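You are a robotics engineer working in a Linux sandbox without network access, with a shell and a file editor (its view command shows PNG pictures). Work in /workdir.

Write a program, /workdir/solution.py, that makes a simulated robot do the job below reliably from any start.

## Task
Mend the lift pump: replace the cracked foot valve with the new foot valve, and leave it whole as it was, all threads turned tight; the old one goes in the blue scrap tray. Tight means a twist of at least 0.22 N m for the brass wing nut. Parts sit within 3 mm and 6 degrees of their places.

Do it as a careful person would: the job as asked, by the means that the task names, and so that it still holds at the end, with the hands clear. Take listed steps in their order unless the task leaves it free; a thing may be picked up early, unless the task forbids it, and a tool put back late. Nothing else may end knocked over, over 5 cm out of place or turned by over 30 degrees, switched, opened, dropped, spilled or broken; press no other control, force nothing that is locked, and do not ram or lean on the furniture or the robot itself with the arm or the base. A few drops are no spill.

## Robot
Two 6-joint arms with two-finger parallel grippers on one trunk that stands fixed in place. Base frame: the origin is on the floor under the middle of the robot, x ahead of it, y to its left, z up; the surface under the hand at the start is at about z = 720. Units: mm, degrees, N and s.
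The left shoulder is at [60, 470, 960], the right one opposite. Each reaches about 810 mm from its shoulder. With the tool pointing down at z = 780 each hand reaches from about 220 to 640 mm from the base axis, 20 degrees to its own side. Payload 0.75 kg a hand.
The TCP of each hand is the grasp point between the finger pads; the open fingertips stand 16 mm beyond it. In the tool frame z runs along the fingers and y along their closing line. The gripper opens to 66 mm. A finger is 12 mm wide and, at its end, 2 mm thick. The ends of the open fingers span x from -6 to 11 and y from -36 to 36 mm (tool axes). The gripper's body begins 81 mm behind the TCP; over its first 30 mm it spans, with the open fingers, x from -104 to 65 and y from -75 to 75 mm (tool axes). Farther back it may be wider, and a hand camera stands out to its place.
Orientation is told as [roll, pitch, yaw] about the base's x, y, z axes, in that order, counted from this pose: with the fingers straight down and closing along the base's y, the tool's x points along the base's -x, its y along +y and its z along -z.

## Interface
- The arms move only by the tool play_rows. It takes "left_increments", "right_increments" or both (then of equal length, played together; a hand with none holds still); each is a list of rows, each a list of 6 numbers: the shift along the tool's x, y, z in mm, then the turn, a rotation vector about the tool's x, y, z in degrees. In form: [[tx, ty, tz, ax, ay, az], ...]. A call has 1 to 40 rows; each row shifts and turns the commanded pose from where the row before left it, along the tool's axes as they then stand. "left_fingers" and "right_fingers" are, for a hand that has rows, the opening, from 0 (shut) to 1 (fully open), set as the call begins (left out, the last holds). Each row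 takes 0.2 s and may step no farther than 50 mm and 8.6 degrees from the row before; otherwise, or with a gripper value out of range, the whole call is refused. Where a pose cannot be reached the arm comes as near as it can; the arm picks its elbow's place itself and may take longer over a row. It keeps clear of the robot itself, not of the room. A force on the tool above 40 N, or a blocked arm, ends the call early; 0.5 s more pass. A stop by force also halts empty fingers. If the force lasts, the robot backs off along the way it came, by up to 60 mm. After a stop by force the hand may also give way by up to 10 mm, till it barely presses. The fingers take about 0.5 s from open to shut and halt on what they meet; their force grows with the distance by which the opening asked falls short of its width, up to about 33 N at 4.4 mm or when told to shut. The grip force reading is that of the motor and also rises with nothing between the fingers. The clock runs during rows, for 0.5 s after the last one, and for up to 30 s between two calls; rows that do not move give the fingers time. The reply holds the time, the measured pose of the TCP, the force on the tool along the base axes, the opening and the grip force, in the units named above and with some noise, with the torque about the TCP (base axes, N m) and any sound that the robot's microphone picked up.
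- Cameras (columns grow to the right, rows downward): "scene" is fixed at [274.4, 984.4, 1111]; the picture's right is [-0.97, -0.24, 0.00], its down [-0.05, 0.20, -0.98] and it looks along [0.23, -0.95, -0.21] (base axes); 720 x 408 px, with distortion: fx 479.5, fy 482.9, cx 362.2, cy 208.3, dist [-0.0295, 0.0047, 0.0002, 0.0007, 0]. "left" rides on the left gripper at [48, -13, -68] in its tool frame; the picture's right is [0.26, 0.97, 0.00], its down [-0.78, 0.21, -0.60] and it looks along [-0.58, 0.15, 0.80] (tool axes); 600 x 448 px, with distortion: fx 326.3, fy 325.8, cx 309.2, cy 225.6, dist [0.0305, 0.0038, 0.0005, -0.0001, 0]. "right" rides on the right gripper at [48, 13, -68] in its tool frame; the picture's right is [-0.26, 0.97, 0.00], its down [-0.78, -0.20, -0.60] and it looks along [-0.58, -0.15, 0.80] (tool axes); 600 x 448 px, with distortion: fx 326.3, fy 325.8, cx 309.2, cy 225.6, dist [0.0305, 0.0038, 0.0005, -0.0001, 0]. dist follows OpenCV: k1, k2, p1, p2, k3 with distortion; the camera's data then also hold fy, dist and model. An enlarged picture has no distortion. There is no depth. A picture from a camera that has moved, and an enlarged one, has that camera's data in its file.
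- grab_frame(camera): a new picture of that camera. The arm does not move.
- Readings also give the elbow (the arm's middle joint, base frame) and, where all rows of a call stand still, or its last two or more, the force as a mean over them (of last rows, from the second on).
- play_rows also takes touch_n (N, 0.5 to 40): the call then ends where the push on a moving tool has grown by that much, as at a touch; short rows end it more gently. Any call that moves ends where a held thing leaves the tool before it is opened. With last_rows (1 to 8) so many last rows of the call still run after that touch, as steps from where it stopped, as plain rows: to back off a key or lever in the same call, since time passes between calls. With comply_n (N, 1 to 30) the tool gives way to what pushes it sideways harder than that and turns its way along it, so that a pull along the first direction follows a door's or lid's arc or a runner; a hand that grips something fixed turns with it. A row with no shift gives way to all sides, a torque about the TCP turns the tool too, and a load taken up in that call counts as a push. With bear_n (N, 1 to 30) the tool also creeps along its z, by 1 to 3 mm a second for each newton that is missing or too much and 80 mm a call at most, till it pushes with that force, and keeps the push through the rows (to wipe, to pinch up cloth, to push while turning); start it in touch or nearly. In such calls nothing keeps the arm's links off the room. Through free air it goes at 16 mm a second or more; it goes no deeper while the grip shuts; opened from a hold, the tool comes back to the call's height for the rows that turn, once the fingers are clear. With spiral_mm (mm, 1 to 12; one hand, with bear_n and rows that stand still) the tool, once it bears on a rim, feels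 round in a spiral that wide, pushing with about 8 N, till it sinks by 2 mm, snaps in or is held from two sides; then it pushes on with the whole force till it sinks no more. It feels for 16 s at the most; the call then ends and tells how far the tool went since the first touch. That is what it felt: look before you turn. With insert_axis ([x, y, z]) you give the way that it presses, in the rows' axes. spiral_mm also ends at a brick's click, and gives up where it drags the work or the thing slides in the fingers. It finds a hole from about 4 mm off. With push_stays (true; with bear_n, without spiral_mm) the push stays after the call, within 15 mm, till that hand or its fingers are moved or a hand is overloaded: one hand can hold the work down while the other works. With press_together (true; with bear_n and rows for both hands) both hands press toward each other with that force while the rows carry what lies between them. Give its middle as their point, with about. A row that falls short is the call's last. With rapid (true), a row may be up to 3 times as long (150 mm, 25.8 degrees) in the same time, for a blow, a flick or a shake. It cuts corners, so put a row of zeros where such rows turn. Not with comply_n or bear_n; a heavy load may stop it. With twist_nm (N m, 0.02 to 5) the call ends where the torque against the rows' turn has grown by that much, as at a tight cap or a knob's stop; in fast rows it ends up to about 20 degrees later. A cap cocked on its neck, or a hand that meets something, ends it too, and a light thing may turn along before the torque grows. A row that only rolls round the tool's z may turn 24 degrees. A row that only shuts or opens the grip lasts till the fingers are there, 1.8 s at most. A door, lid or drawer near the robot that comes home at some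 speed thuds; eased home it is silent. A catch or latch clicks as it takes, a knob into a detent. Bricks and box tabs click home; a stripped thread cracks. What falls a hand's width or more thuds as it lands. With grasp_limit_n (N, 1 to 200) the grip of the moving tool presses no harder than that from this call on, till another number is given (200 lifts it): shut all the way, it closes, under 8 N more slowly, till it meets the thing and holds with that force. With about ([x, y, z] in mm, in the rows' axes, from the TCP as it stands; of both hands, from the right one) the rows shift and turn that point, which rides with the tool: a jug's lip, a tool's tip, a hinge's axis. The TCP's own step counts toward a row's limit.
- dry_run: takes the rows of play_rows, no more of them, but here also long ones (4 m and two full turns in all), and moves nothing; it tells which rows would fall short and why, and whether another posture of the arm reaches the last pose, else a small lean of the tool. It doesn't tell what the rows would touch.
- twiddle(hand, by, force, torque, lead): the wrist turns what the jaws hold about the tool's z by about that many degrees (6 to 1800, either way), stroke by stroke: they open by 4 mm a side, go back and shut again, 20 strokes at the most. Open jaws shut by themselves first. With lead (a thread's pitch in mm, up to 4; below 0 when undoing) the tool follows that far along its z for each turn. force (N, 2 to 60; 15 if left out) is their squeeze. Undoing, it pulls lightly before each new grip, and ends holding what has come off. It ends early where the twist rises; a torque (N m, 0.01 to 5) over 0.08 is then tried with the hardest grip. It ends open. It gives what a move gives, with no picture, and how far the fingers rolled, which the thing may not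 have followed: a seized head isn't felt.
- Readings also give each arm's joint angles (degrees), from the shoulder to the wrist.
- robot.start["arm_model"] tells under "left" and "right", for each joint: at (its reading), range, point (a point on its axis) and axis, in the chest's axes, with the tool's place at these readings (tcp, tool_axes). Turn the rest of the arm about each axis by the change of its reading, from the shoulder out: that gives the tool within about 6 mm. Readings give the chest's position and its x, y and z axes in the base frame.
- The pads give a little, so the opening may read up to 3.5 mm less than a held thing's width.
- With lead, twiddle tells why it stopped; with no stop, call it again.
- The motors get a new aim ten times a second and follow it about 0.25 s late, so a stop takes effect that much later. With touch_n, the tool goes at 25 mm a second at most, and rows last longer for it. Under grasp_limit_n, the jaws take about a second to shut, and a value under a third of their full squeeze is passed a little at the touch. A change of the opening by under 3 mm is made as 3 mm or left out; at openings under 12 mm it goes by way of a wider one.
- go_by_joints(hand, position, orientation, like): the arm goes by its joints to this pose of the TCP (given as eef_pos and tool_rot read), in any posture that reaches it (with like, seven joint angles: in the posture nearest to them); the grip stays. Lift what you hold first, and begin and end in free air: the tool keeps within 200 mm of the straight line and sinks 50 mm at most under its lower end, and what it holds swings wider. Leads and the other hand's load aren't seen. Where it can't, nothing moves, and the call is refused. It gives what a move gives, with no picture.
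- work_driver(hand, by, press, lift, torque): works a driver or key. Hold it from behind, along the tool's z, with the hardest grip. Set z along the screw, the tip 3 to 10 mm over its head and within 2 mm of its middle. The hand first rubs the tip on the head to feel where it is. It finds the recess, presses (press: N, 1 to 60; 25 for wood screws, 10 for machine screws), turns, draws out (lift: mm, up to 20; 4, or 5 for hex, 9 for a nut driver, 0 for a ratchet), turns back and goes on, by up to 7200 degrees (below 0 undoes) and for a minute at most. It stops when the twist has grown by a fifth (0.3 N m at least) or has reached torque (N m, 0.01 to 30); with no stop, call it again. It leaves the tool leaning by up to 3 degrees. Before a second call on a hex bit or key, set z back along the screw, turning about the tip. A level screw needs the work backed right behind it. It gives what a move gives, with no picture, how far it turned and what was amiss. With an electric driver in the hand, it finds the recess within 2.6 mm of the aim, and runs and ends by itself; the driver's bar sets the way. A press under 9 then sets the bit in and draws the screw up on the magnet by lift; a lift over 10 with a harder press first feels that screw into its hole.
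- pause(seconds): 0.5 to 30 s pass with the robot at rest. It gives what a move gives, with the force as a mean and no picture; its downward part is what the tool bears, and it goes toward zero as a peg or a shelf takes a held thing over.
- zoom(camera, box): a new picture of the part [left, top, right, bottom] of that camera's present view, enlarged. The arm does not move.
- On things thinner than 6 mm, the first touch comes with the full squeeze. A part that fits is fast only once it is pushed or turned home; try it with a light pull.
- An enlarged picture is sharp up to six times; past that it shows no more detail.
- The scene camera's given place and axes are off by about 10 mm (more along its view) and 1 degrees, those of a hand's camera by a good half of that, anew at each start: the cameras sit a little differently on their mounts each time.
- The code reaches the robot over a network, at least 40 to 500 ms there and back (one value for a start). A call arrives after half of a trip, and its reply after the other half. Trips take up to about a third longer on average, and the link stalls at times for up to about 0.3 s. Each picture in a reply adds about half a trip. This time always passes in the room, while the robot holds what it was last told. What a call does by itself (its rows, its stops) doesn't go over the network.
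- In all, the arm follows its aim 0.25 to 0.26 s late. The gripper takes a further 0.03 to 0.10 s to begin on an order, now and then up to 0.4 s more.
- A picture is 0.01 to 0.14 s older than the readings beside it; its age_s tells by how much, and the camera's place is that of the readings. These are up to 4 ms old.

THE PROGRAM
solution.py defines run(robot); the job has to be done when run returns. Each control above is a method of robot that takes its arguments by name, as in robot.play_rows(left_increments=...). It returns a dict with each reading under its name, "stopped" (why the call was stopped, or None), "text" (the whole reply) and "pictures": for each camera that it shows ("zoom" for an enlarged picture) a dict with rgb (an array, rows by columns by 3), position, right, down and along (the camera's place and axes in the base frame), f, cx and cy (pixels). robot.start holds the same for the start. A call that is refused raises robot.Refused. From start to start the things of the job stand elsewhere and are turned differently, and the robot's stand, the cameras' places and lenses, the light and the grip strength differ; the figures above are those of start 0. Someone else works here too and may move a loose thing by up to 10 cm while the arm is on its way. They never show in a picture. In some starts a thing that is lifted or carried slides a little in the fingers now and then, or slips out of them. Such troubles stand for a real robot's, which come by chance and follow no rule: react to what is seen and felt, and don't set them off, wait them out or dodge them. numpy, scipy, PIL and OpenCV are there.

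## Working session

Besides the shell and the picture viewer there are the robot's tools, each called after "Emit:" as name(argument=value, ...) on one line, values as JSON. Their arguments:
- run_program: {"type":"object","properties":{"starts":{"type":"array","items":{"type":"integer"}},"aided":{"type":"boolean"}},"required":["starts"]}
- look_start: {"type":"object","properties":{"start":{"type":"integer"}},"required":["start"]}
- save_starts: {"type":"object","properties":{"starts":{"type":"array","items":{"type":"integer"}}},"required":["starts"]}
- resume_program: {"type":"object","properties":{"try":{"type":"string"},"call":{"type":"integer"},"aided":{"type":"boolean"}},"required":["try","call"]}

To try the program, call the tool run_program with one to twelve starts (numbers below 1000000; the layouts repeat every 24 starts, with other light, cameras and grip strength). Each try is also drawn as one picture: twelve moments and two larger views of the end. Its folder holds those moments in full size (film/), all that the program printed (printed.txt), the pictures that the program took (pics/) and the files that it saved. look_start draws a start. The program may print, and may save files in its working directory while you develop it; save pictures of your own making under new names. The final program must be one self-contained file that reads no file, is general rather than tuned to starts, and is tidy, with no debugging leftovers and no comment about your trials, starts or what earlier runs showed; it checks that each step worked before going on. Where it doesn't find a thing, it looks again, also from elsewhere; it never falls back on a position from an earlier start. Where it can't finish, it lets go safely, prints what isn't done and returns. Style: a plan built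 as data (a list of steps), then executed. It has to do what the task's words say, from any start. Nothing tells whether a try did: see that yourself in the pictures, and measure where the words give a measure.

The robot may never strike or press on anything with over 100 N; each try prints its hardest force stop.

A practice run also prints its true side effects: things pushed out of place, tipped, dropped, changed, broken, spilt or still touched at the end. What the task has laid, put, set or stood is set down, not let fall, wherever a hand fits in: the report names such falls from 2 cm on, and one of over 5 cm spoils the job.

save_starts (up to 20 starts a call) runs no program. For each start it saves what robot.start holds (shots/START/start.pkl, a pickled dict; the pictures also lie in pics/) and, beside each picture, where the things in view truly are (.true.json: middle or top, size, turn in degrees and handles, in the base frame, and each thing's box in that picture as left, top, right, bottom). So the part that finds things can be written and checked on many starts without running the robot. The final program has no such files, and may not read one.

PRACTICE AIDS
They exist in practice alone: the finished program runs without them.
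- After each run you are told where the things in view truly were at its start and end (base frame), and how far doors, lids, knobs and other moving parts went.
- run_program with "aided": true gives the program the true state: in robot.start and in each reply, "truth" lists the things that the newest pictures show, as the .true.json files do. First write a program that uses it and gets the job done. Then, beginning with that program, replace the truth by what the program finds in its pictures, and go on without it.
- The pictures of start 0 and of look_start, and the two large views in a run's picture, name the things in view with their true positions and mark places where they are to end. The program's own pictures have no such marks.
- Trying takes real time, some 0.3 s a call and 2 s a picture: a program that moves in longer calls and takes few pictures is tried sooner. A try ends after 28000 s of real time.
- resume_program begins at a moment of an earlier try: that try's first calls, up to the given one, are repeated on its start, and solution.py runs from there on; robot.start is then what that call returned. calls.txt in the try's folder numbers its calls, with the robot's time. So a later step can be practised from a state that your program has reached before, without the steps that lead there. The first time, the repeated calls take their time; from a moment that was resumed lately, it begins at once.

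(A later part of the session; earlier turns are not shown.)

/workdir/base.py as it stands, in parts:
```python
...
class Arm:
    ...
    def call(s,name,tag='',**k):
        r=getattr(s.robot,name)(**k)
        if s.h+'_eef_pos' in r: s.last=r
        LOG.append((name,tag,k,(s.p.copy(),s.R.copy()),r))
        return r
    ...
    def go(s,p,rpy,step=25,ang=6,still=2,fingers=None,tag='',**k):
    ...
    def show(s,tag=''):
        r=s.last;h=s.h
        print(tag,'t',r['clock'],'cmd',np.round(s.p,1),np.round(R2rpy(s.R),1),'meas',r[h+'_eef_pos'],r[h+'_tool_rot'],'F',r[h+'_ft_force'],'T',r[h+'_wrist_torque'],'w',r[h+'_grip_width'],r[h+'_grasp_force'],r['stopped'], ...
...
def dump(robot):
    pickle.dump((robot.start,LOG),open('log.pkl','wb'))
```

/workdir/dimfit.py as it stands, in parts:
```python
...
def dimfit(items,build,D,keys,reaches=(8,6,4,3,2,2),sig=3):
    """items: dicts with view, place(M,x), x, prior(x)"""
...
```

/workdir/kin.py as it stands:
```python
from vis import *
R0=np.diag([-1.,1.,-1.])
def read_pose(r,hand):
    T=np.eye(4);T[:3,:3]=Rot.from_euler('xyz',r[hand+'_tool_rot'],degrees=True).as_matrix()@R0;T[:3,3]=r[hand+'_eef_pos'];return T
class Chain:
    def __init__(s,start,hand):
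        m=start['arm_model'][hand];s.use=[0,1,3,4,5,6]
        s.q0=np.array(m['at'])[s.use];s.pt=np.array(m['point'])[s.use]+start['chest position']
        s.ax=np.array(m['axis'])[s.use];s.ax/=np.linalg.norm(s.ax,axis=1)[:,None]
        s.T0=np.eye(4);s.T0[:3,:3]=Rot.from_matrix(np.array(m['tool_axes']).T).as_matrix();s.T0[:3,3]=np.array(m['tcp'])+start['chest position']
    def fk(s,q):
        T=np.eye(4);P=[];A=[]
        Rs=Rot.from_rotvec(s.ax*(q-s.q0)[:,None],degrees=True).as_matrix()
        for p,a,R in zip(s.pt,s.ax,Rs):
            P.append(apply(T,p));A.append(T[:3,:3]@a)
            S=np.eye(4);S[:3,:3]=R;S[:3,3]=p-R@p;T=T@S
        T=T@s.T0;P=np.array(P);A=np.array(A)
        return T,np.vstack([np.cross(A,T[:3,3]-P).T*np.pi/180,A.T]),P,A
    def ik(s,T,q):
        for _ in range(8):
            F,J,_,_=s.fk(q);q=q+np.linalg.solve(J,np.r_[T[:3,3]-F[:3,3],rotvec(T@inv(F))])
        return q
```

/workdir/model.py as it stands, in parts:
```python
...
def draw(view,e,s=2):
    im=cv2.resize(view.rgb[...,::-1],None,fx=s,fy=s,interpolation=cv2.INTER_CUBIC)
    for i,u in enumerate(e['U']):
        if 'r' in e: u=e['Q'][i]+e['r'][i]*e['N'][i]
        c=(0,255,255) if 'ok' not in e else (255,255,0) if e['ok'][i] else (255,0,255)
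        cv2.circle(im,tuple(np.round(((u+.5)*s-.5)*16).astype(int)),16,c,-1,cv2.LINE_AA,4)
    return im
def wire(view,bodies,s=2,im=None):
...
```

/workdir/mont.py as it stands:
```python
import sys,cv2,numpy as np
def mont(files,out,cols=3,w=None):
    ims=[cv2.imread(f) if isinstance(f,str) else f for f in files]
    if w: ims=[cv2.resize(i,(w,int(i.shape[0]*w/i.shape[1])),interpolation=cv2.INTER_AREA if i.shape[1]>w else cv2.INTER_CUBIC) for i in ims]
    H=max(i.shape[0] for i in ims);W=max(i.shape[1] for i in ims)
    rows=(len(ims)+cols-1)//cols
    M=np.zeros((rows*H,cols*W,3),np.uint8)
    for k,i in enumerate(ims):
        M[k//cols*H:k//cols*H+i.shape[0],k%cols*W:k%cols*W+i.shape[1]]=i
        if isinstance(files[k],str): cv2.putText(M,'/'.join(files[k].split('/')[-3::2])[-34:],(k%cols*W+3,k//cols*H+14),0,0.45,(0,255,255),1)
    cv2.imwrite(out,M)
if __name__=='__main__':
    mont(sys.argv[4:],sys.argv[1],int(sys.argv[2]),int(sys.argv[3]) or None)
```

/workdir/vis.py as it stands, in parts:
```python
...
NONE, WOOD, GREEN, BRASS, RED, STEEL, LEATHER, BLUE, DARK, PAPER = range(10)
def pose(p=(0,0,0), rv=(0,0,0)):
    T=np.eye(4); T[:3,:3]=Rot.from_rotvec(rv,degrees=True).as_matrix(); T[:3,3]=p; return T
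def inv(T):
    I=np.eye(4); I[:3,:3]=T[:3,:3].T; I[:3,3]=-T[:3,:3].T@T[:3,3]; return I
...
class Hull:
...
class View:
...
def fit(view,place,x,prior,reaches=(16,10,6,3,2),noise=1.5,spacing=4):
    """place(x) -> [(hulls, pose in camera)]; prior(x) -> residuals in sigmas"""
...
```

View /workdir/v/a.png

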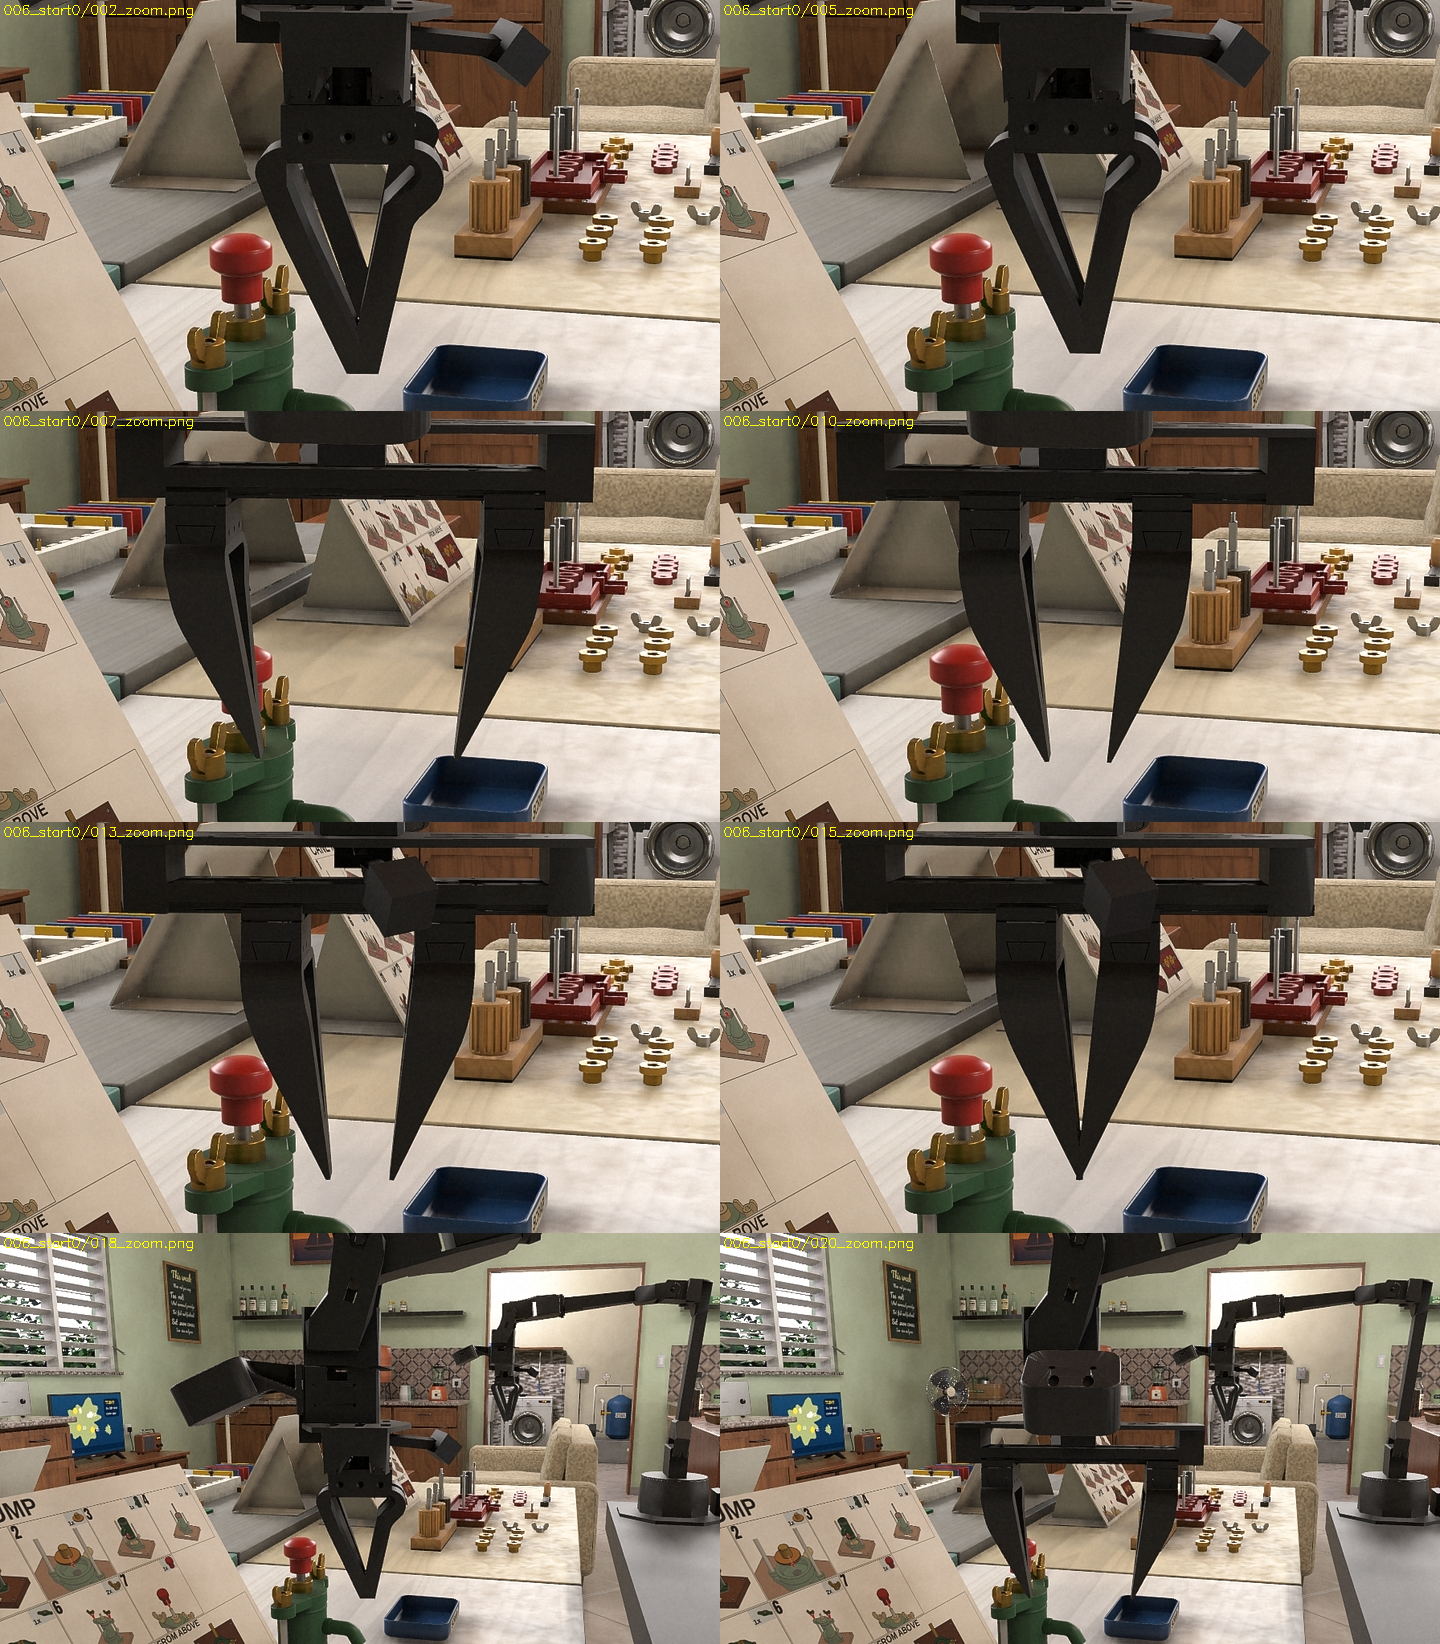

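View /workdir/v/b.png

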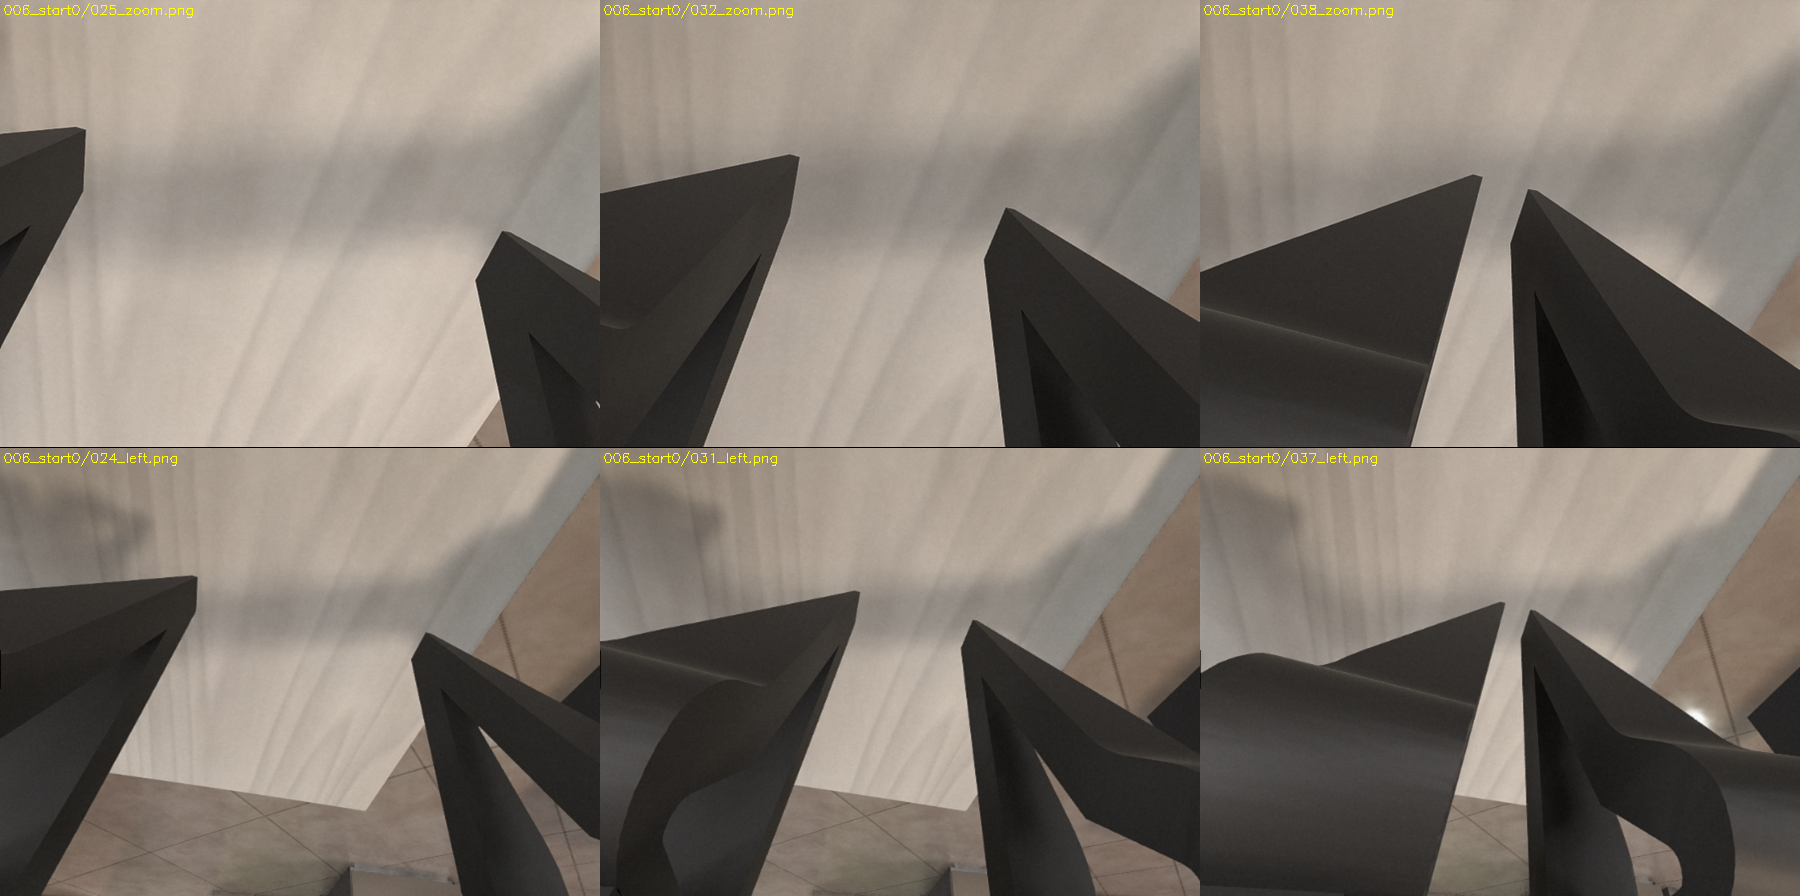

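```bash
cd /workdir; cat > t5.py <<'E'
from dimfit import *
from kin import *
import pickle,json
from mont import mont
np.set_printoptions(suppress=True,linewidth=200,precision=2)
F0=dict(x0=-2.5,x1=7.5,t=1.5,si=.13,so=.45,s0=.4,s1=.25,y0=0.,zt=16.)
def fbuild(d):
    g=type('d',(),d);L=48
    def sec(l): return [(x,y,g.zt-l) for x in (g.x0-g.s0*l,g.x1+g.s1*l) for y in (g.y0+g.si*l,g.y0+g.t+g.so*l)]
    tip=np.array(sec(0)+sec(L))
    knuckle=np.vstack([np.array([(14+17*np.cos(a),y,-47+17*np.sin(a)) for a in np.arange(12)*np.pi/6 for y in (8,26)]),sec(L),[(-30,8,-55),(-30,28,-55)]])
    return [[Hull(tip*[1,s,1],DARK),Hull(knuckle*[1,s,1],DARK,trace=False)] for s in (1,-1)]
def fingers(M,C,w): return [(M[0],C@pose((0,w/2,0))),(M[1],C@pose((0,-w/2,0)))]
if __name__=='__main__':
    items=[];M=fbuild(F0)
    def add(v,E,w,tag):
        place=lambda M,x:fingers(M,inv(E@pose(x[:3],x[3:])),w)
        prior=lambda x:x/[3,3,3,.4,.4,.4]
        x,e,cov=fit(v,lambda x:place(M,x),np.zeros(6),prior,reaches=(40,30,20,16,10,6))
        items.append(dict(view=v,place=place,x=x,prior=prior,E=E,tag=tag))
    for s in range(24):
        d=pickle.load(open(f'shots/{s}/start.pkl','rb'))
        for h in ('left','right'):
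            v=View(d['pictures'][h]);E=inv(read_pose(d,h))@v.read
            add(v,E,d[h+'_grip_width'],(s,h))
    st,LOG=pickle.load(open('runs/006_start0/log.pkl','rb'))
    for l in LOG:
        if l[0]=='play_rows':r=l[4]
        if l[0]=='grab_frame':
            v=View(l[4]['pictures']['left']);add(v,inv(read_pose(r,'left'))@v.read,r['left_grip_width'],'run')
    D=dimfit(items,fbuild,F0,'x0 x1 t si so s0 s1 y0'.split(),reaches=(16,10,6,4,3,2,2))
    for it in items:print(it['tag'],it['E'][:3,3],it['E'][:3,2],it['x'],(it['E']@pose(it['x'][:3],it['x'][3:]))[:3,3],it['e']['ok'].mean().round(2))
    M=fbuild(D)
    mont([wire(it['view'],it['place'](M,it['x']),1,draw(it['view'],it['e'],1)) for it in [items[k] for k in (0,1,14,15,-1,-2,-3,-4,-5)]],'v/a.png',3)
E
python t5.py
```

```text
16 ok 0.618
10 ok 0.926
6 ok 0.934
4 ok 0.937
3 ok 0.941
2 ok 0.942
2 ok 0.942
{'x0': (-1.44, 0.41), 'x1': (8.46, 0.41), 't': (1.78, 0.07), 'si': (0.1, 0.0), 'so': (0.43, 0.01), 's0': (0.37, 0.0), 's1': (0.2, 0.0), 'y0': (-0.21, 0.04)}
(0, 'left') [ 46.7  -13.33 -67.51] [-0.58  0.15  0.8 ] [ 0.56  0.65  0.1  -0.37  0.04  0.29] [ 46.28 -12.64 -67.82] 0.96
(0, 'right') [ 46.43  13.14 -67.12] [-0.58 -0.15  0.8 ] [-7.01  0.33 -9.15  0.46  0.04  0.16] [ 53.25   7.69 -74.65] 0.95
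(1, 'left') [ 46.67 -13.65 -67.65] [-0.58  0.15  0.8 ] [ 0.21  2.5   2.36 -0.12 -0.16  0.77] [ 43.42 -12.56 -67.24] 0.96
(1, 'right') [ 46.65  13.34 -67.34] [-0.58 -0.15  0.8 ] [ 3.54 -0.64  5.09  0.14 -0.63  0.33] [ 43.31  16.11 -62.88] 0.86
(2, 'left') [ 46.57 -13.19 -67.62] [-0.58  0.15  0.8 ] [  3.56   5.35 -11.44   0.01   0.08  -0.01] [ 49.93 -10.41 -80.  ] 0.99
(2, 'right') [ 46.72  13.2  -67.35] [-0.58 -0.15  0.8 ] [-1.28  1.82  1.24  0.2  -0.51  0.21] [ 44.92  11.39 -67.44] 0.98
(3, 'left') [ 45.35 -13.28 -66.04] [-0.58  0.15  0.8 ] [  4.06  -2.62 -16.12  -0.14   0.16  -0.38] [ 57.72 -12.38 -77.42] 0.94
(3, 'right') [ 46.7   12.88 -67.34] [-0.58 -0.15  0.8 ] [-2.27 -1.87 12.62  0.23 -0.04 -0.45] [ 41.45   9.16 -56.1 ] 0.95
(4, 'left') [ 46.71 -13.25 -67.59] [-0.58  0.15  0.8 ] [-0.94  4.64  1.79  0.22  0.33 -0.54] [ 41.84 -12.94 -68.93] 0.91
(4, 'right') [ 47.1   13.   -67.12] [-0.58 -0.15  0.8 ] [-6.2  -1.26 -0.35  0.12 -0.13  0.3 ] [ 49.86   7.32 -66.64] 0.97
(5, 'left') [ 46.54 -13.57 -67.72] [-0.58  0.15  0.8 ] [-6.98  1.91  2.33 -0.1   0.06 -0.23] [ 41.93 -19.57 -67.  ] 0.95
(5, 'right') [ 46.93  13.28 -67.17] [-0.58 -0.15  0.8 ] [-0.05 -1.08  1.66  0.09  0.31 -0.19] [ 46.82  13.2  -65.19] 0.92
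(6, 'left') [ 46.67 -13.53 -67.38] [-0.58  0.15  0.8 ] [-3.76 -5.66 -0.01  0.32  0.    0.02] [ 50.12 -18.34 -64.01] 0.91
(6, 'right') [ 46.62  13.3  -66.94] [-0.58 -0.15  0.8 ] [-9.07  1.99 -1.94 -0.35 -0.29 -0.27] [ 48.51   4.43 -69.7 ] 0.94
(7, 'left') [ 46.72 -13.51 -67.33] [-0.58  0.16  0.8 ] [ -0.12   1.12 -10.78  -0.08   0.09   0.34] [ 52.04 -15.07 -76.65] 0.98
(7, 'right') [ 40.29  11.22 -58.92] [-0.58 -0.15  0.8 ] [  3.27  -1.61 -17.95  -0.79   0.63  -1.15] [ 51.04  17.43 -72.37] 0.63
(8, 'left') [ 46.76 -13.64 -67.34] [-0.58  0.15  0.8 ] [ 6.68 -4.32  3.47 -0.11  0.19 -0.17] [ 49.82  -7.54 -61.98] 0.92
(8, 'right') [ 46.75  13.24 -67.24] [-0.58 -0.15  0.8 ] [-4.08 -0.9  -0.68  0.    0.16  0.03] [ 48.89   9.58 -67.25] 0.93
(9, 'left') [ 46.19 -13.11 -67.62] [-0.58  0.15  0.8 ] [-3.32 -2.25 -0.89  0.13  0.45  0.62] [ 47.59 -16.92 -66.99] 0.99
(9, 'right') [ 46.68  13.28 -67.22] [-0.58 -0.15  0.8 ] [ 9.55  5.25 -9.9   0.22 -0.09  0.07] [ 45.89  22.96 -78.29] 0.85
(10, 'left') [ 46.41 -13.15 -67.69] [-0.58  0.15  0.8 ] [-0.74  3.21  6.79 -0.12  0.2  -0.76] [ 39.82 -12.17 -64.16] 0.92
(10, 'right') [ 46.92  13.42 -67.11] [-0.58 -0.15  0.8 ] [-0.39  5.09  1.92  0.41 -0.08  0.24] [ 41.96  11.71 -68.6 ] 0.93
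(11, 'left') [ 46.4  -13.6  -67.22] [-0.58  0.15  0.8 ] [ 5.24  5.8  -1.47 -0.31  0.69  0.03] [ 44.07  -7.58 -71.87] 1.0
(11, 'right') [ 46.86  12.98 -67.09] [-0.58 -0.15  0.8 ] [ 5.25  3.98  1.69 -0.64 -0.01 -0.59] [ 41.45  16.97 -68.1 ] 0.89
(12, 'left') [ 46.74 -13.49 -67.49] [-0.58  0.15  0.8 ] [ 1.1  -2.9  -0.11 -0.08 -0.21 -0.17] [ 49.33 -13.04 -65.85] 0.94
(12, 'right') [ 46.9   12.98 -67.14] [-0.58 -0.15  0.8 ] [-1.14  0.99 -0.54  0.43 -0.27 -0.18] [ 46.73  11.76 -68.17] 0.98
(13, 'left') [ 46.68 -13.58 -67.22] [-0.58  0.15  0.8 ] [-0.48 -3.96  0.84 -0.16  0.05  0.18] [ 49.14 -14.74 -64.18] 0.92
(13, 'right') [ 46.74  13.12 -67.54] [-0.58 -0.15  0.8 ] [ 1.55 -2.96 -8.58  0.44 -0.1   0.12] [ 53.58  16.53 -72.66] 0.9
(14, 'left') [ 46.5  -13.25 -67.49] [-0.58  0.15  0.8 ] [-3.93  0.71 -1.73 -0.07 -0.1   0.3 ] [ 45.94 -17.16 -69.3 ] 0.94
(14, 'right') [ 46.87  13.19 -67.03] [-0.58 -0.15  0.8 ] [-0.57  3.09 -0.35 -0.26  0.06 -0.17] [ 44.82  12.06 -69.15] 0.98
(15, 'left') [ 46.91 -13.2  -67.51] [-0.58  0.15  0.8 ] [ 3.74 -0.4  -3.46 -0.12  0.14 -0.1 ] [ 50.17 -10.19 -70.05] 0.96
(15, 'right') [ 46.6   13.07 -67.45] [-0.58 -0.15  0.8 ] [ 3.72  4.66  3.31  0.05 -0.02  0.1 ] [ 40.12  15.2  -67.58] 0.98
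(16, 'left') [ 47.68 -13.78 -67.  ] [-0.58  0.15  0.8 ] [-0.89  7.73  8.68 -0.28  0.4  -0.21] [ 36.45 -11.75 -64.64] 0.94
(16, 'right') [ 46.75  13.54 -67.14] [-0.58 -0.15  0.8 ] [-0.19  3.25 -9.28 -0.03 -0.33  0.2 ] [ 49.64  14.11 -76.52] 0.92
(17, 'left') [ 46.69 -13.33 -67.59] [-0.58  0.15  0.8 ] [ 2.71 -1.28 13.49 -0.38  0.13  0.06] [ 40.61  -8.92 -55.99] 0.95
(17, 'right') [ 46.9   13.08 -67.45] [-0.58 -0.15  0.8 ] [ 2.7   0.13  2.41  0.35 -0.22  0.38] [ 44.72  15.29 -65.59] 0.97
(18, 'left') [ 46.74 -13.62 -67.34] [-0.58  0.15  0.8 ] [-2.86  5.68 -6.79  0.64  0.36  0.12] [ 45.52 -16.26 -76.18] 0.97
(18, 'right') [ 46.97  13.07 -67.04] [-0.58 -0.15  0.8 ] [ 2.09  3.24 -2.32 -0.14 -0.27  0.49] [ 45.26  14.78 -70.83] 0.98
(19, 'left') [ 46.78 -13.44 -67.56] [-0.58  0.15  0.8 ] [-0.58  1.76 -1.57 -0.85  0.38 -0.54] [ 46.17 -13.88 -69.87] 0.94
(19, 'right') [ 46.88  13.08 -67.41] [-0.58 -0.15  0.8 ] [ 1.39 -1.96  1.53 -0.36 -0.26 -0.71] [ 47.17  14.59 -65.02] 0.91
(20, 'left') [ 47.04 -13.09 -67.59] [-0.58  0.15  0.8 ] [-5.09  1.36  5.21  0.01 -0.27 -0.2 ] [ 41.68 -16.95 -64.22] 0.89
(20, 'right') [ 46.91  13.02 -67.31] [-0.58 -0.15  0.8 ] [ 5.07 -4.2  -3.07 -0.04 -0.18  0.31] [ 50.63  19.25 -67.28] 0.92
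(21, 'left') [ 46.62 -13.26 -67.49] [-0.58  0.15  0.8 ] [-6.04 -3.67 -3.7   0.64  0.21 -0.3 ] [ 50.06 -20.42 -68.27] 0.9
(21, 'right') [ 47.    13.08 -67.34] [-0.58 -0.15  0.8 ] [ 1.93  1.36 -7.28  0.41 -0.34  0.15] [ 49.64  15.78 -74.  ] 0.99
(22, 'left') [ 46.69 -13.46 -67.64] [-0.58  0.15  0.8 ] [ 7.05  5.27 -6.73 -0.12 -0.04 -0.13] [ 48.28  -6.6  -76.2 ] 0.98
(22, 'right') [ 46.83  13.24 -67.49] [-0.58 -0.15  0.8 ] [-5.12 -0.93  0.51  0.36 -0.35 -0.23] [ 48.57   8.41 -66.52] 0.89
(23, 'left') [ 46.87 -13.62 -67.01] [-0.58  0.15  0.8 ] [ 0.3   7.1  -1.52  0.06  0.42 -0.41] [ 42.32 -12.12 -72.47] 0.99
(23, 'right') [ 46.7   13.19 -67.33] [-0.58 -0.15  0.8 ] [-0.15  2.46 -9.66 -0.01  0.14 -0.32] [ 50.4   14.03 -76.54] 0.99
run [ 46.5  -13.39 -67.38] [-0.58  0.15  0.8 ] [ 0.7   0.64 -0.13 -0.5   0.1   0.25] [ 46.26 -12.6  -67.87] 0.96
run [ 46.48 -13.47 -67.38] [-0.58  0.15  0.8 ] [ 0.68  0.62  0.16 -0.47  0.14  0.32] [ 46.08 -12.65 -67.63] 0.99
run [ 46.58 -13.39 -67.36] [-0.58  0.15  0.8 ] [ 0.41  0.56  1.21 -0.39  0.22  0.22] [ 45.55 -12.68 -66.73] 1.0
run [ 46.38 -13.27 -67.58] [-0.58  0.15  0.8 ] [ 0.35  0.51  0.65 -0.3   0.31  0.2 ] [ 45.71 -12.73 -67.37] 1.0
run [ 46.38 -13.29 -67.56] [-0.58  0.15  0.8 ] [ 1.14 -0.33  4.79 -0.23 -0.16  0.43] [ 44.17 -11.53 -63.52] 1.0
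```

View /workdir/v/a.png

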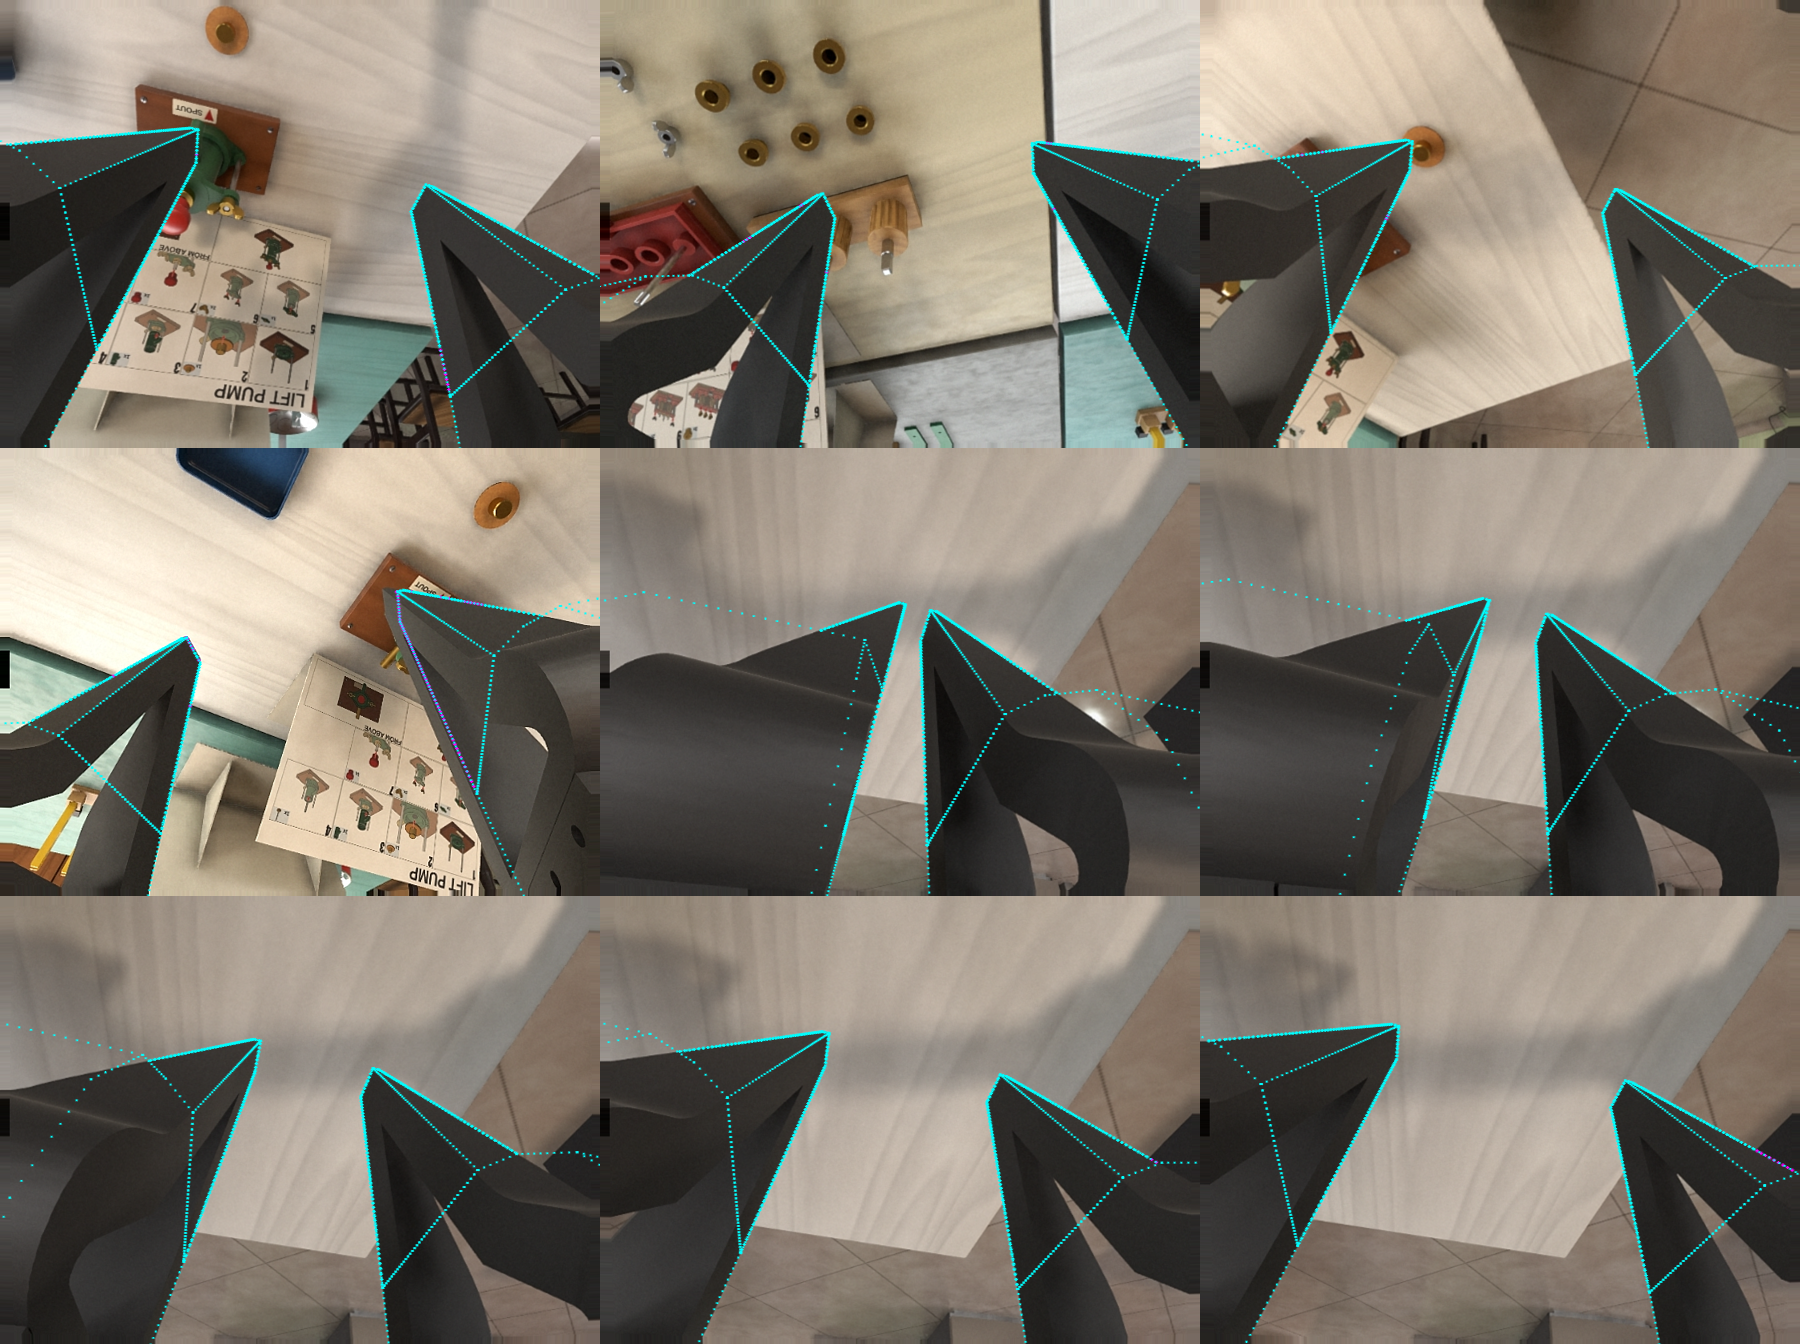

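```bash
cd /workdir
cat > e1.py <<'E'
def run(robot):
    import os
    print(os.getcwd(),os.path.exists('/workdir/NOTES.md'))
    a=Arm(robot,'left')
    try:
        for P in [np.array([520,330,980.]),np.array([380,150,800.])]:
            a.go(P+[0,0,60],(0,0,0))
            a.go(P,(0,0,0))
            for ax in range(3):
                for d in [2,4,6,8,10,12,14,12,10,8,6,4,2,0,-2,-4,-6,0]:
                    a.go(P+np.eye(3)[ax]*d,(0,0,0),still=1)
            a.call('pause',seconds=5);a.show('pause')
    finally: dump(robot)
E
cat base.py e1.py > solution.py
```

```text
(no output)
```

Emit:
run_program(starts=[0,2])

```text
start 0: the program ran to its end; ended at 137 s after 114 calls; force stops 0; side effects: none; picture: runs/007_start0/film.png
truly, at the start (base frame, mm): new foot valve middle [396.0, 290.0, 732.0], turned -60.0 degrees; pump barrel middle [532.0, 280.0, 810.0], turned -90.0 degrees; pump plunger middle [555.0, 280.0, 844.0], turned -90.0 degrees; pump head middle [555.0, 280.0, 872.0], turned -90.0 degrees; brass wing nut middle [555.0, 332.0, 884.0], turned -90.0 degrees; brass wing nut middle [555.0, 228.0, 884.0], turned -90.0 degrees; red pump knob middle [555.0, 280.0, 913.0], turned -90.0 degrees; brass bush middle [375.0, -546.0, 731.0], turned -90.0 degrees; brass bush middle [445.0, -540.0, 731.0], turned -90.0 degrees; pale roller middle [570.0, -547.0, 793.0], turned -90.0 degrees; brass bush middle [375.0, -614.0, 731.0], turned -90.0 degrees; brass bush middle [445.0, -608.0, 731.0], turned -90.0 degrees; pale roller middle [570.0, -625.0, 793.0], turned -90.0 degrees; brass bush middle [445.0, -676.0, 731.0], turned -90.0 degrees; brass bush middle [375.0, -682.0, 731.0], turned -90.0 degrees; roller holder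 middle [570.0, -625.0, 734.0], turned -90.0 degrees
truly, at the end (base frame, mm): new foot valve middle [396.0, 290.0, 732.0], turned -60.0 degrees; pump barrel middle [532.0, 280.0, 810.0], turned -90.0 degrees; pump plunger middle [555.0, 280.0, 844.0], turned -90.0 degrees; pump head middle [555.0, 280.0, 872.0], turned -90.0 degrees; brass wing nut middle [555.0, 332.0, 884.0], turned -90.0 degrees; brass wing nut middle [555.0, 228.0, 884.0], turned -90.0 degrees; red pump knob middle [555.0, 280.0, 913.0], turned -90.0 degrees; blue scrap tray middle [480.0, -40.0, 734.0], turned -90.0 degrees; brass bush middle [375.0, -546.0, 731.0], turned -90.0 degrees; brass bush middle [445.0, -540.0, 731.0], turned -90.0 degrees; pale roller middle [570.0, -547.0, 793.0], turned -90.0 degrees; brass bush middle [375.0, -614.0, 731.0], turned -90.0 degrees; brass bush middle [445.0, -608.0, 731.0], turned -90.0 degrees; pale roller middle [570.0, -625.0, 793.0], turned -90.0 degrees; brass bush middle [445.0, -676.0, 731.0], turned -90.0 degrees; brass bush middle [375.0, -682.0, 731.0], turned -90.0 degrees
 -0.02, 0.09] w 66.1 0.1 None []
 t 115.5 cmd [380. 150. 806.] [0. 0. 0.] meas [380.1, 151.1, 798.0] [1.0, 0.3, 0.1] F [4.8, -5.4, -4.8] T [-0.05, -0.07, 0.08] w 66.1 0.1 None []
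 t 116.5 cmd [380. 150. 808.] [0. 0. 0.] meas [380.3, 151.1, 800.0] [1.0, 0.2, 0.1] F [5.7, -7.5, -5.6] T [-0.13, -0.05, 0.09] w 66.1 0.0 None []
 t 117.6 cmd [380. 150. 810.] [0. 0. 0.] meas [379.4, 151.7, 801.5] [1.1, 0.4, 0.0] F [4.0, -5.1, -4.0] T [-0.1, -0.07, 0.09] w 66.1 0.1 None []
 t 118.7 cmd [380. 150. 812.] [0. 0. 0.] meas [379.3, 152.0, 803.1] [1.1, 0.4, 0.0] F [4.2, -5.7, -4.3] T [-0.1, -0.05, 0.07] w 66.1 0.0 None []
 t 119.8 cmd [380. 150. 814.] [0. 0. 0.] meas [379.1, 152.1, 804.9] [1.2, 0.4, 0.0] F [4.1, -4.3, -4.4] T [-0.08, -0.01, 0.05] w 66.1 0.1 None []
 t 120.9 cmd [380. 150. 812.] [0. 0. 0.] meas [379.1, 152.0, 805.0] [1.2, 0.4, 0.0] F [2.6, -3.3, -2.2] T [0.08, 0.08, 0.07] w 66.1 0.0 None []
 t 122.0 cmd [380. 150. 810.] [0. 0. 0.] meas [379.9, 151.2, 804.9] [1.0, 0.2, 0.0] F [1.8, -2.0, -0.9] T [0.03, 0.12, 0.06] w 66.1 0.1 None []
 t 123.1 cmd [380. 150. 808.] [0. 0. 0.] meas [380.2, 150.9, 804.9] [0.9, 0.1, 0.0] F [1.4, -2.3, -0.5] T [0.03, 0.09, 0.07] w 66.1 0.0 None []
 t 124.1 cmd [380. 150. 806.] [0. 0. 0.] meas [381.0, 150.2, 805.0] [0.6, -0.2, 0.0] F [2.4, -3.7, -0.5] T [0.03, 0.07, 0.09] w 66.1 0.1 None []
 t 125.2 cmd [380. 150. 804.] [0. 0. 0.] meas [381.6, 149.5, 805.0] [0.4, -0.3, 0.0] F [2.7, -4.3, 1.2] T [0.06, 0.11, 0.07] w 66.1 0.1 None []
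 t 126.3 cmd [380. 150. 802.] [0. 0. 0.] meas [382.1, 149.0, 804.8] [0.2, -0.5, 0.0] F [1.4, -2.6, 2.1] T [0.02, 0.12, 0.02] w 66.1 0.1 None []
 t 127.4 cmd [380. 150. 800.] [0. 0. 0.] meas [382.2, 148.8, 803.3] [0.2, -0.5, 0.0] F [0.4, 0.5, 3.3] T [0.04, 0.1, 0.07] w 66.1 0.1 None []
 t 128.5 cmd [380. 150. 798.] [0. 0. 0.] meas [382.6, 148.6, 801.0] [0.2, -0.6, 0.0] F [0.7, -0.9, 2.2] T [0.04, 0.09, 0.05] w 66.1 0.0 None []
 t 129.6 cmd [380. 150. 796.] [0. 0. 0.] meas [382.8, 148.3, 799.7] [0.1, -0.6, 0.0] F [-0.1, -0.1, 2.6] T [0.05, 0.08, 0.08] w 66.1 0.0 None []
 t 130.6 cmd [380. 150. 794.] [0. 0. 0.] meas [382.8, 147.8, 796.9] [0.1, -0.6, 0.0] F [0.7, -1.0, 3.4] T [0.05, 0.11, 0.07] w 66.1 0.0 None []
 t 131.7 cmd [380. 150. 800.] [0. 0. 0.] meas [381.1, 150.1, 796.7] [0.6, -0.1, 0.0] F [1.7, -2.0, -0.9] T [-0.12, -0.05, 0.12] w 66.1 0.1 None []
pause t 137.4 cmd [380. 150. 800.] [0. 0. 0.] meas [381.1, 150.1, 796.7] [0.6, -0.1, 0.0] F [0.8, -1.8, -0.6] T [-0.09, -0.06, 0.07] w 66.1 0.0 None []

start 2: the program ran to its end; ended at 128 s after 114 calls; force stops 0; side effects: none; picture: runs/007_start2/film.png
truly, at the start (base frame, mm): new foot valve middle [391.0, 263.0, 732.0], turned 102.0 degrees; pump barrel middle [532.0, 280.0, 810.0], turned -90.0 degrees; pump plunger middle [555.0, 280.0, 844.0], turned -90.0 degrees; pump head middle [555.0, 280.0, 872.0], turned -90.0 degrees; brass wing nut middle [555.0, 332.0, 884.0], turned -90.0 degrees; brass wing nut middle [555.0, 228.0, 884.0], turned -90.0 degrees; red pump knob middle [555.0, 280.0, 913.0], turned -90.0 degrees; blue scrap tray top [480.0, -40.0, 724.0], turned -90.0 degrees; blue scrap tray middle [480.0, -40.0, 734.0], turned -90.0 degrees
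truly, at the end (base frame, mm): new foot valve middle [391.0, 263.0, 732.0], turned 102.0 degrees; pump barrel middle [532.0, 280.0, 810.0], turned -90.0 degrees; pump plunger middle [555.0, 280.0, 844.0], turned -90.0 degrees; pump head middle [555.0, 280.0, 872.0], turned -90.0 degrees; brass wing nut middle [555.0, 332.0, 884.0], turned -90.0 degrees; brass wing nut middle [555.0, 228.0, 884.0], turned -90.0 degrees; red pump knob middle [555.0, 280.0, 913.0], turned -90.0 degrees; blue scrap tray top [480.0, -40.0, 724.0], turned -90.0 degrees; blue scrap tray middle [480.0, -40.0, 734.0], turned -90.0 degrees; leaflet middle [783.0, 290.0, 853.0], turned -97.0 degrees
0.1, -0.04, 0.1] w 66.1 0.0 None []
 t 107.3 cmd [380. 150. 806.] [0. 0. 0.] meas [378.5, 150.9, 798.6] [0.9, 0.8, 0.0] F [2.8, -2.9, -3.7] T [-0.07, -0.06, 0.08] w 66.1 0.0 None []
 t 108.3 cmd [380. 150. 808.] [0. 0. 0.] meas [378.4, 150.8, 799.8] [1.0, 0.8, 0.0] F [4.9, -5.2, -4.3] T [-0.1, -0.03, 0.13] w 66.1 0.1 None []
 t 109.3 cmd [380. 150. 810.] [0. 0. 0.] meas [377.9, 151.7, 801.1] [1.1, 1.0, 0.0] F [2.1, -3.1, -5.1] T [-0.08, -0.03, 0.09] w 66.1 0.1 None []
 t 110.3 cmd [380. 150. 812.] [0. 0. 0.] meas [377.7, 151.8, 801.7] [1.2, 1.0, 0.0] F [1.6, -1.5, -3.5] T [-0.06, 0.0, 0.05] w 66.1 0.1 None []
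 t 111.2 cmd [380. 150. 814.] [0. 0. 0.] meas [377.1, 152.1, 804.1] [1.2, 1.1, 0.0] F [1.6, -1.4, -5.0] T [-0.09, -0.04, 0.05] w 66.1 0.0 None []
 t 112.2 cmd [380. 150. 812.] [0. 0. 0.] meas [377.3, 151.9, 804.1] [1.2, 1.0, 0.0] F [2.3, -2.7, -4.1] T [0.02, 0.09, 0.15] w 66.1 0.1 None []
 t 113.2 cmd [380. 150. 810.] [0. 0. 0.] meas [378.8, 150.7, 804.0] [0.8, 0.7, 0.0] F [3.2, -3.7, -2.8] T [0.04, 0.07, 0.05] w 66.1 0.1 None []
 t 114.2 cmd [380. 150. 808.] [0. 0. 0.] meas [379.0, 150.5, 804.0] [0.7, 0.6, 0.0] F [2.1, -1.8, -1.4] T [0.08, 0.1, 0.08] w 66.1 0.1 None []
 t 115.2 cmd [380. 150. 806.] [0. 0. 0.] meas [379.5, 150.0, 804.1] [0.6, 0.4, 0.0] F [0.3, -1.2, -0.3] T [0.03, 0.08, 0.11] w 66.1 0.0 None []
 t 116.2 cmd [380. 150. 804.] [0. 0. 0.] meas [380.2, 149.2, 804.0] [0.4, 0.2, 0.0] F [0.7, -0.9, 1.0] T [0.03, 0.12, 0.09] w 66.1 0.0 None []
 t 117.2 cmd [380. 150. 802.] [0. 0. 0.] meas [380.9, 148.3, 804.1] [0.2, 0.0, 0.0] F [-1.1, 0.4, 1.8] T [0.08, 0.11, 0.12] w 66.1 0.0 None []
 t 118.2 cmd [380. 150. 800.] [0. 0. 0.] meas [381.6, 147.6, 803.8] [-0.1, -0.2, 0.0] F [0.6, -0.5, 3.1] T [0.02, 0.05, 0.07] w 66.1 0.0 None []
 t 119.2 cmd [380. 150. 798.] [0. 0. 0.] meas [381.8, 147.5, 802.0] [-0.1, -0.2, 0.0] F [0.6, -0.4, 3.6] T [0.03, 0.08, 0.08] w 66.1 0.1 None []
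 t 120.1 cmd [380. 150. 796.] [0. 0. 0.] meas [381.8, 147.3, 799.6] [-0.1, -0.2, 0.0] F [-0.9, -0.1, 3.3] T [0.0, 0.07, 0.09] w 66.1 0.1 None []
 t 121.1 cmd [380. 150. 794.] [0. 0. 0.] meas [382.0, 147.2, 797.9] [-0.1, -0.2, 0.0] F [0.5, -0.6, 3.2] T [0.02, 0.07, 0.06] w 66.1 0.0 None []
 t 122.1 cmd [380. 150. 800.] [0. 0. 0.] meas [380.2, 148.9, 797.6] [0.4, 0.2, 0.0] F [3.5, -3.7, -1.4] T [-0.1, -0.03, 0.07] w 66.1 0.1 None []
pause t 127.7 cmd [380. 150. 800.] [0. 0. 0.] meas [380.2, 148.9, 797.6] [0.4, 0.2, 0.0] F [3.2, -3.9, -0.6] T [-0.08, -0.02, 0.13] w 66.1 0.1 None []
```

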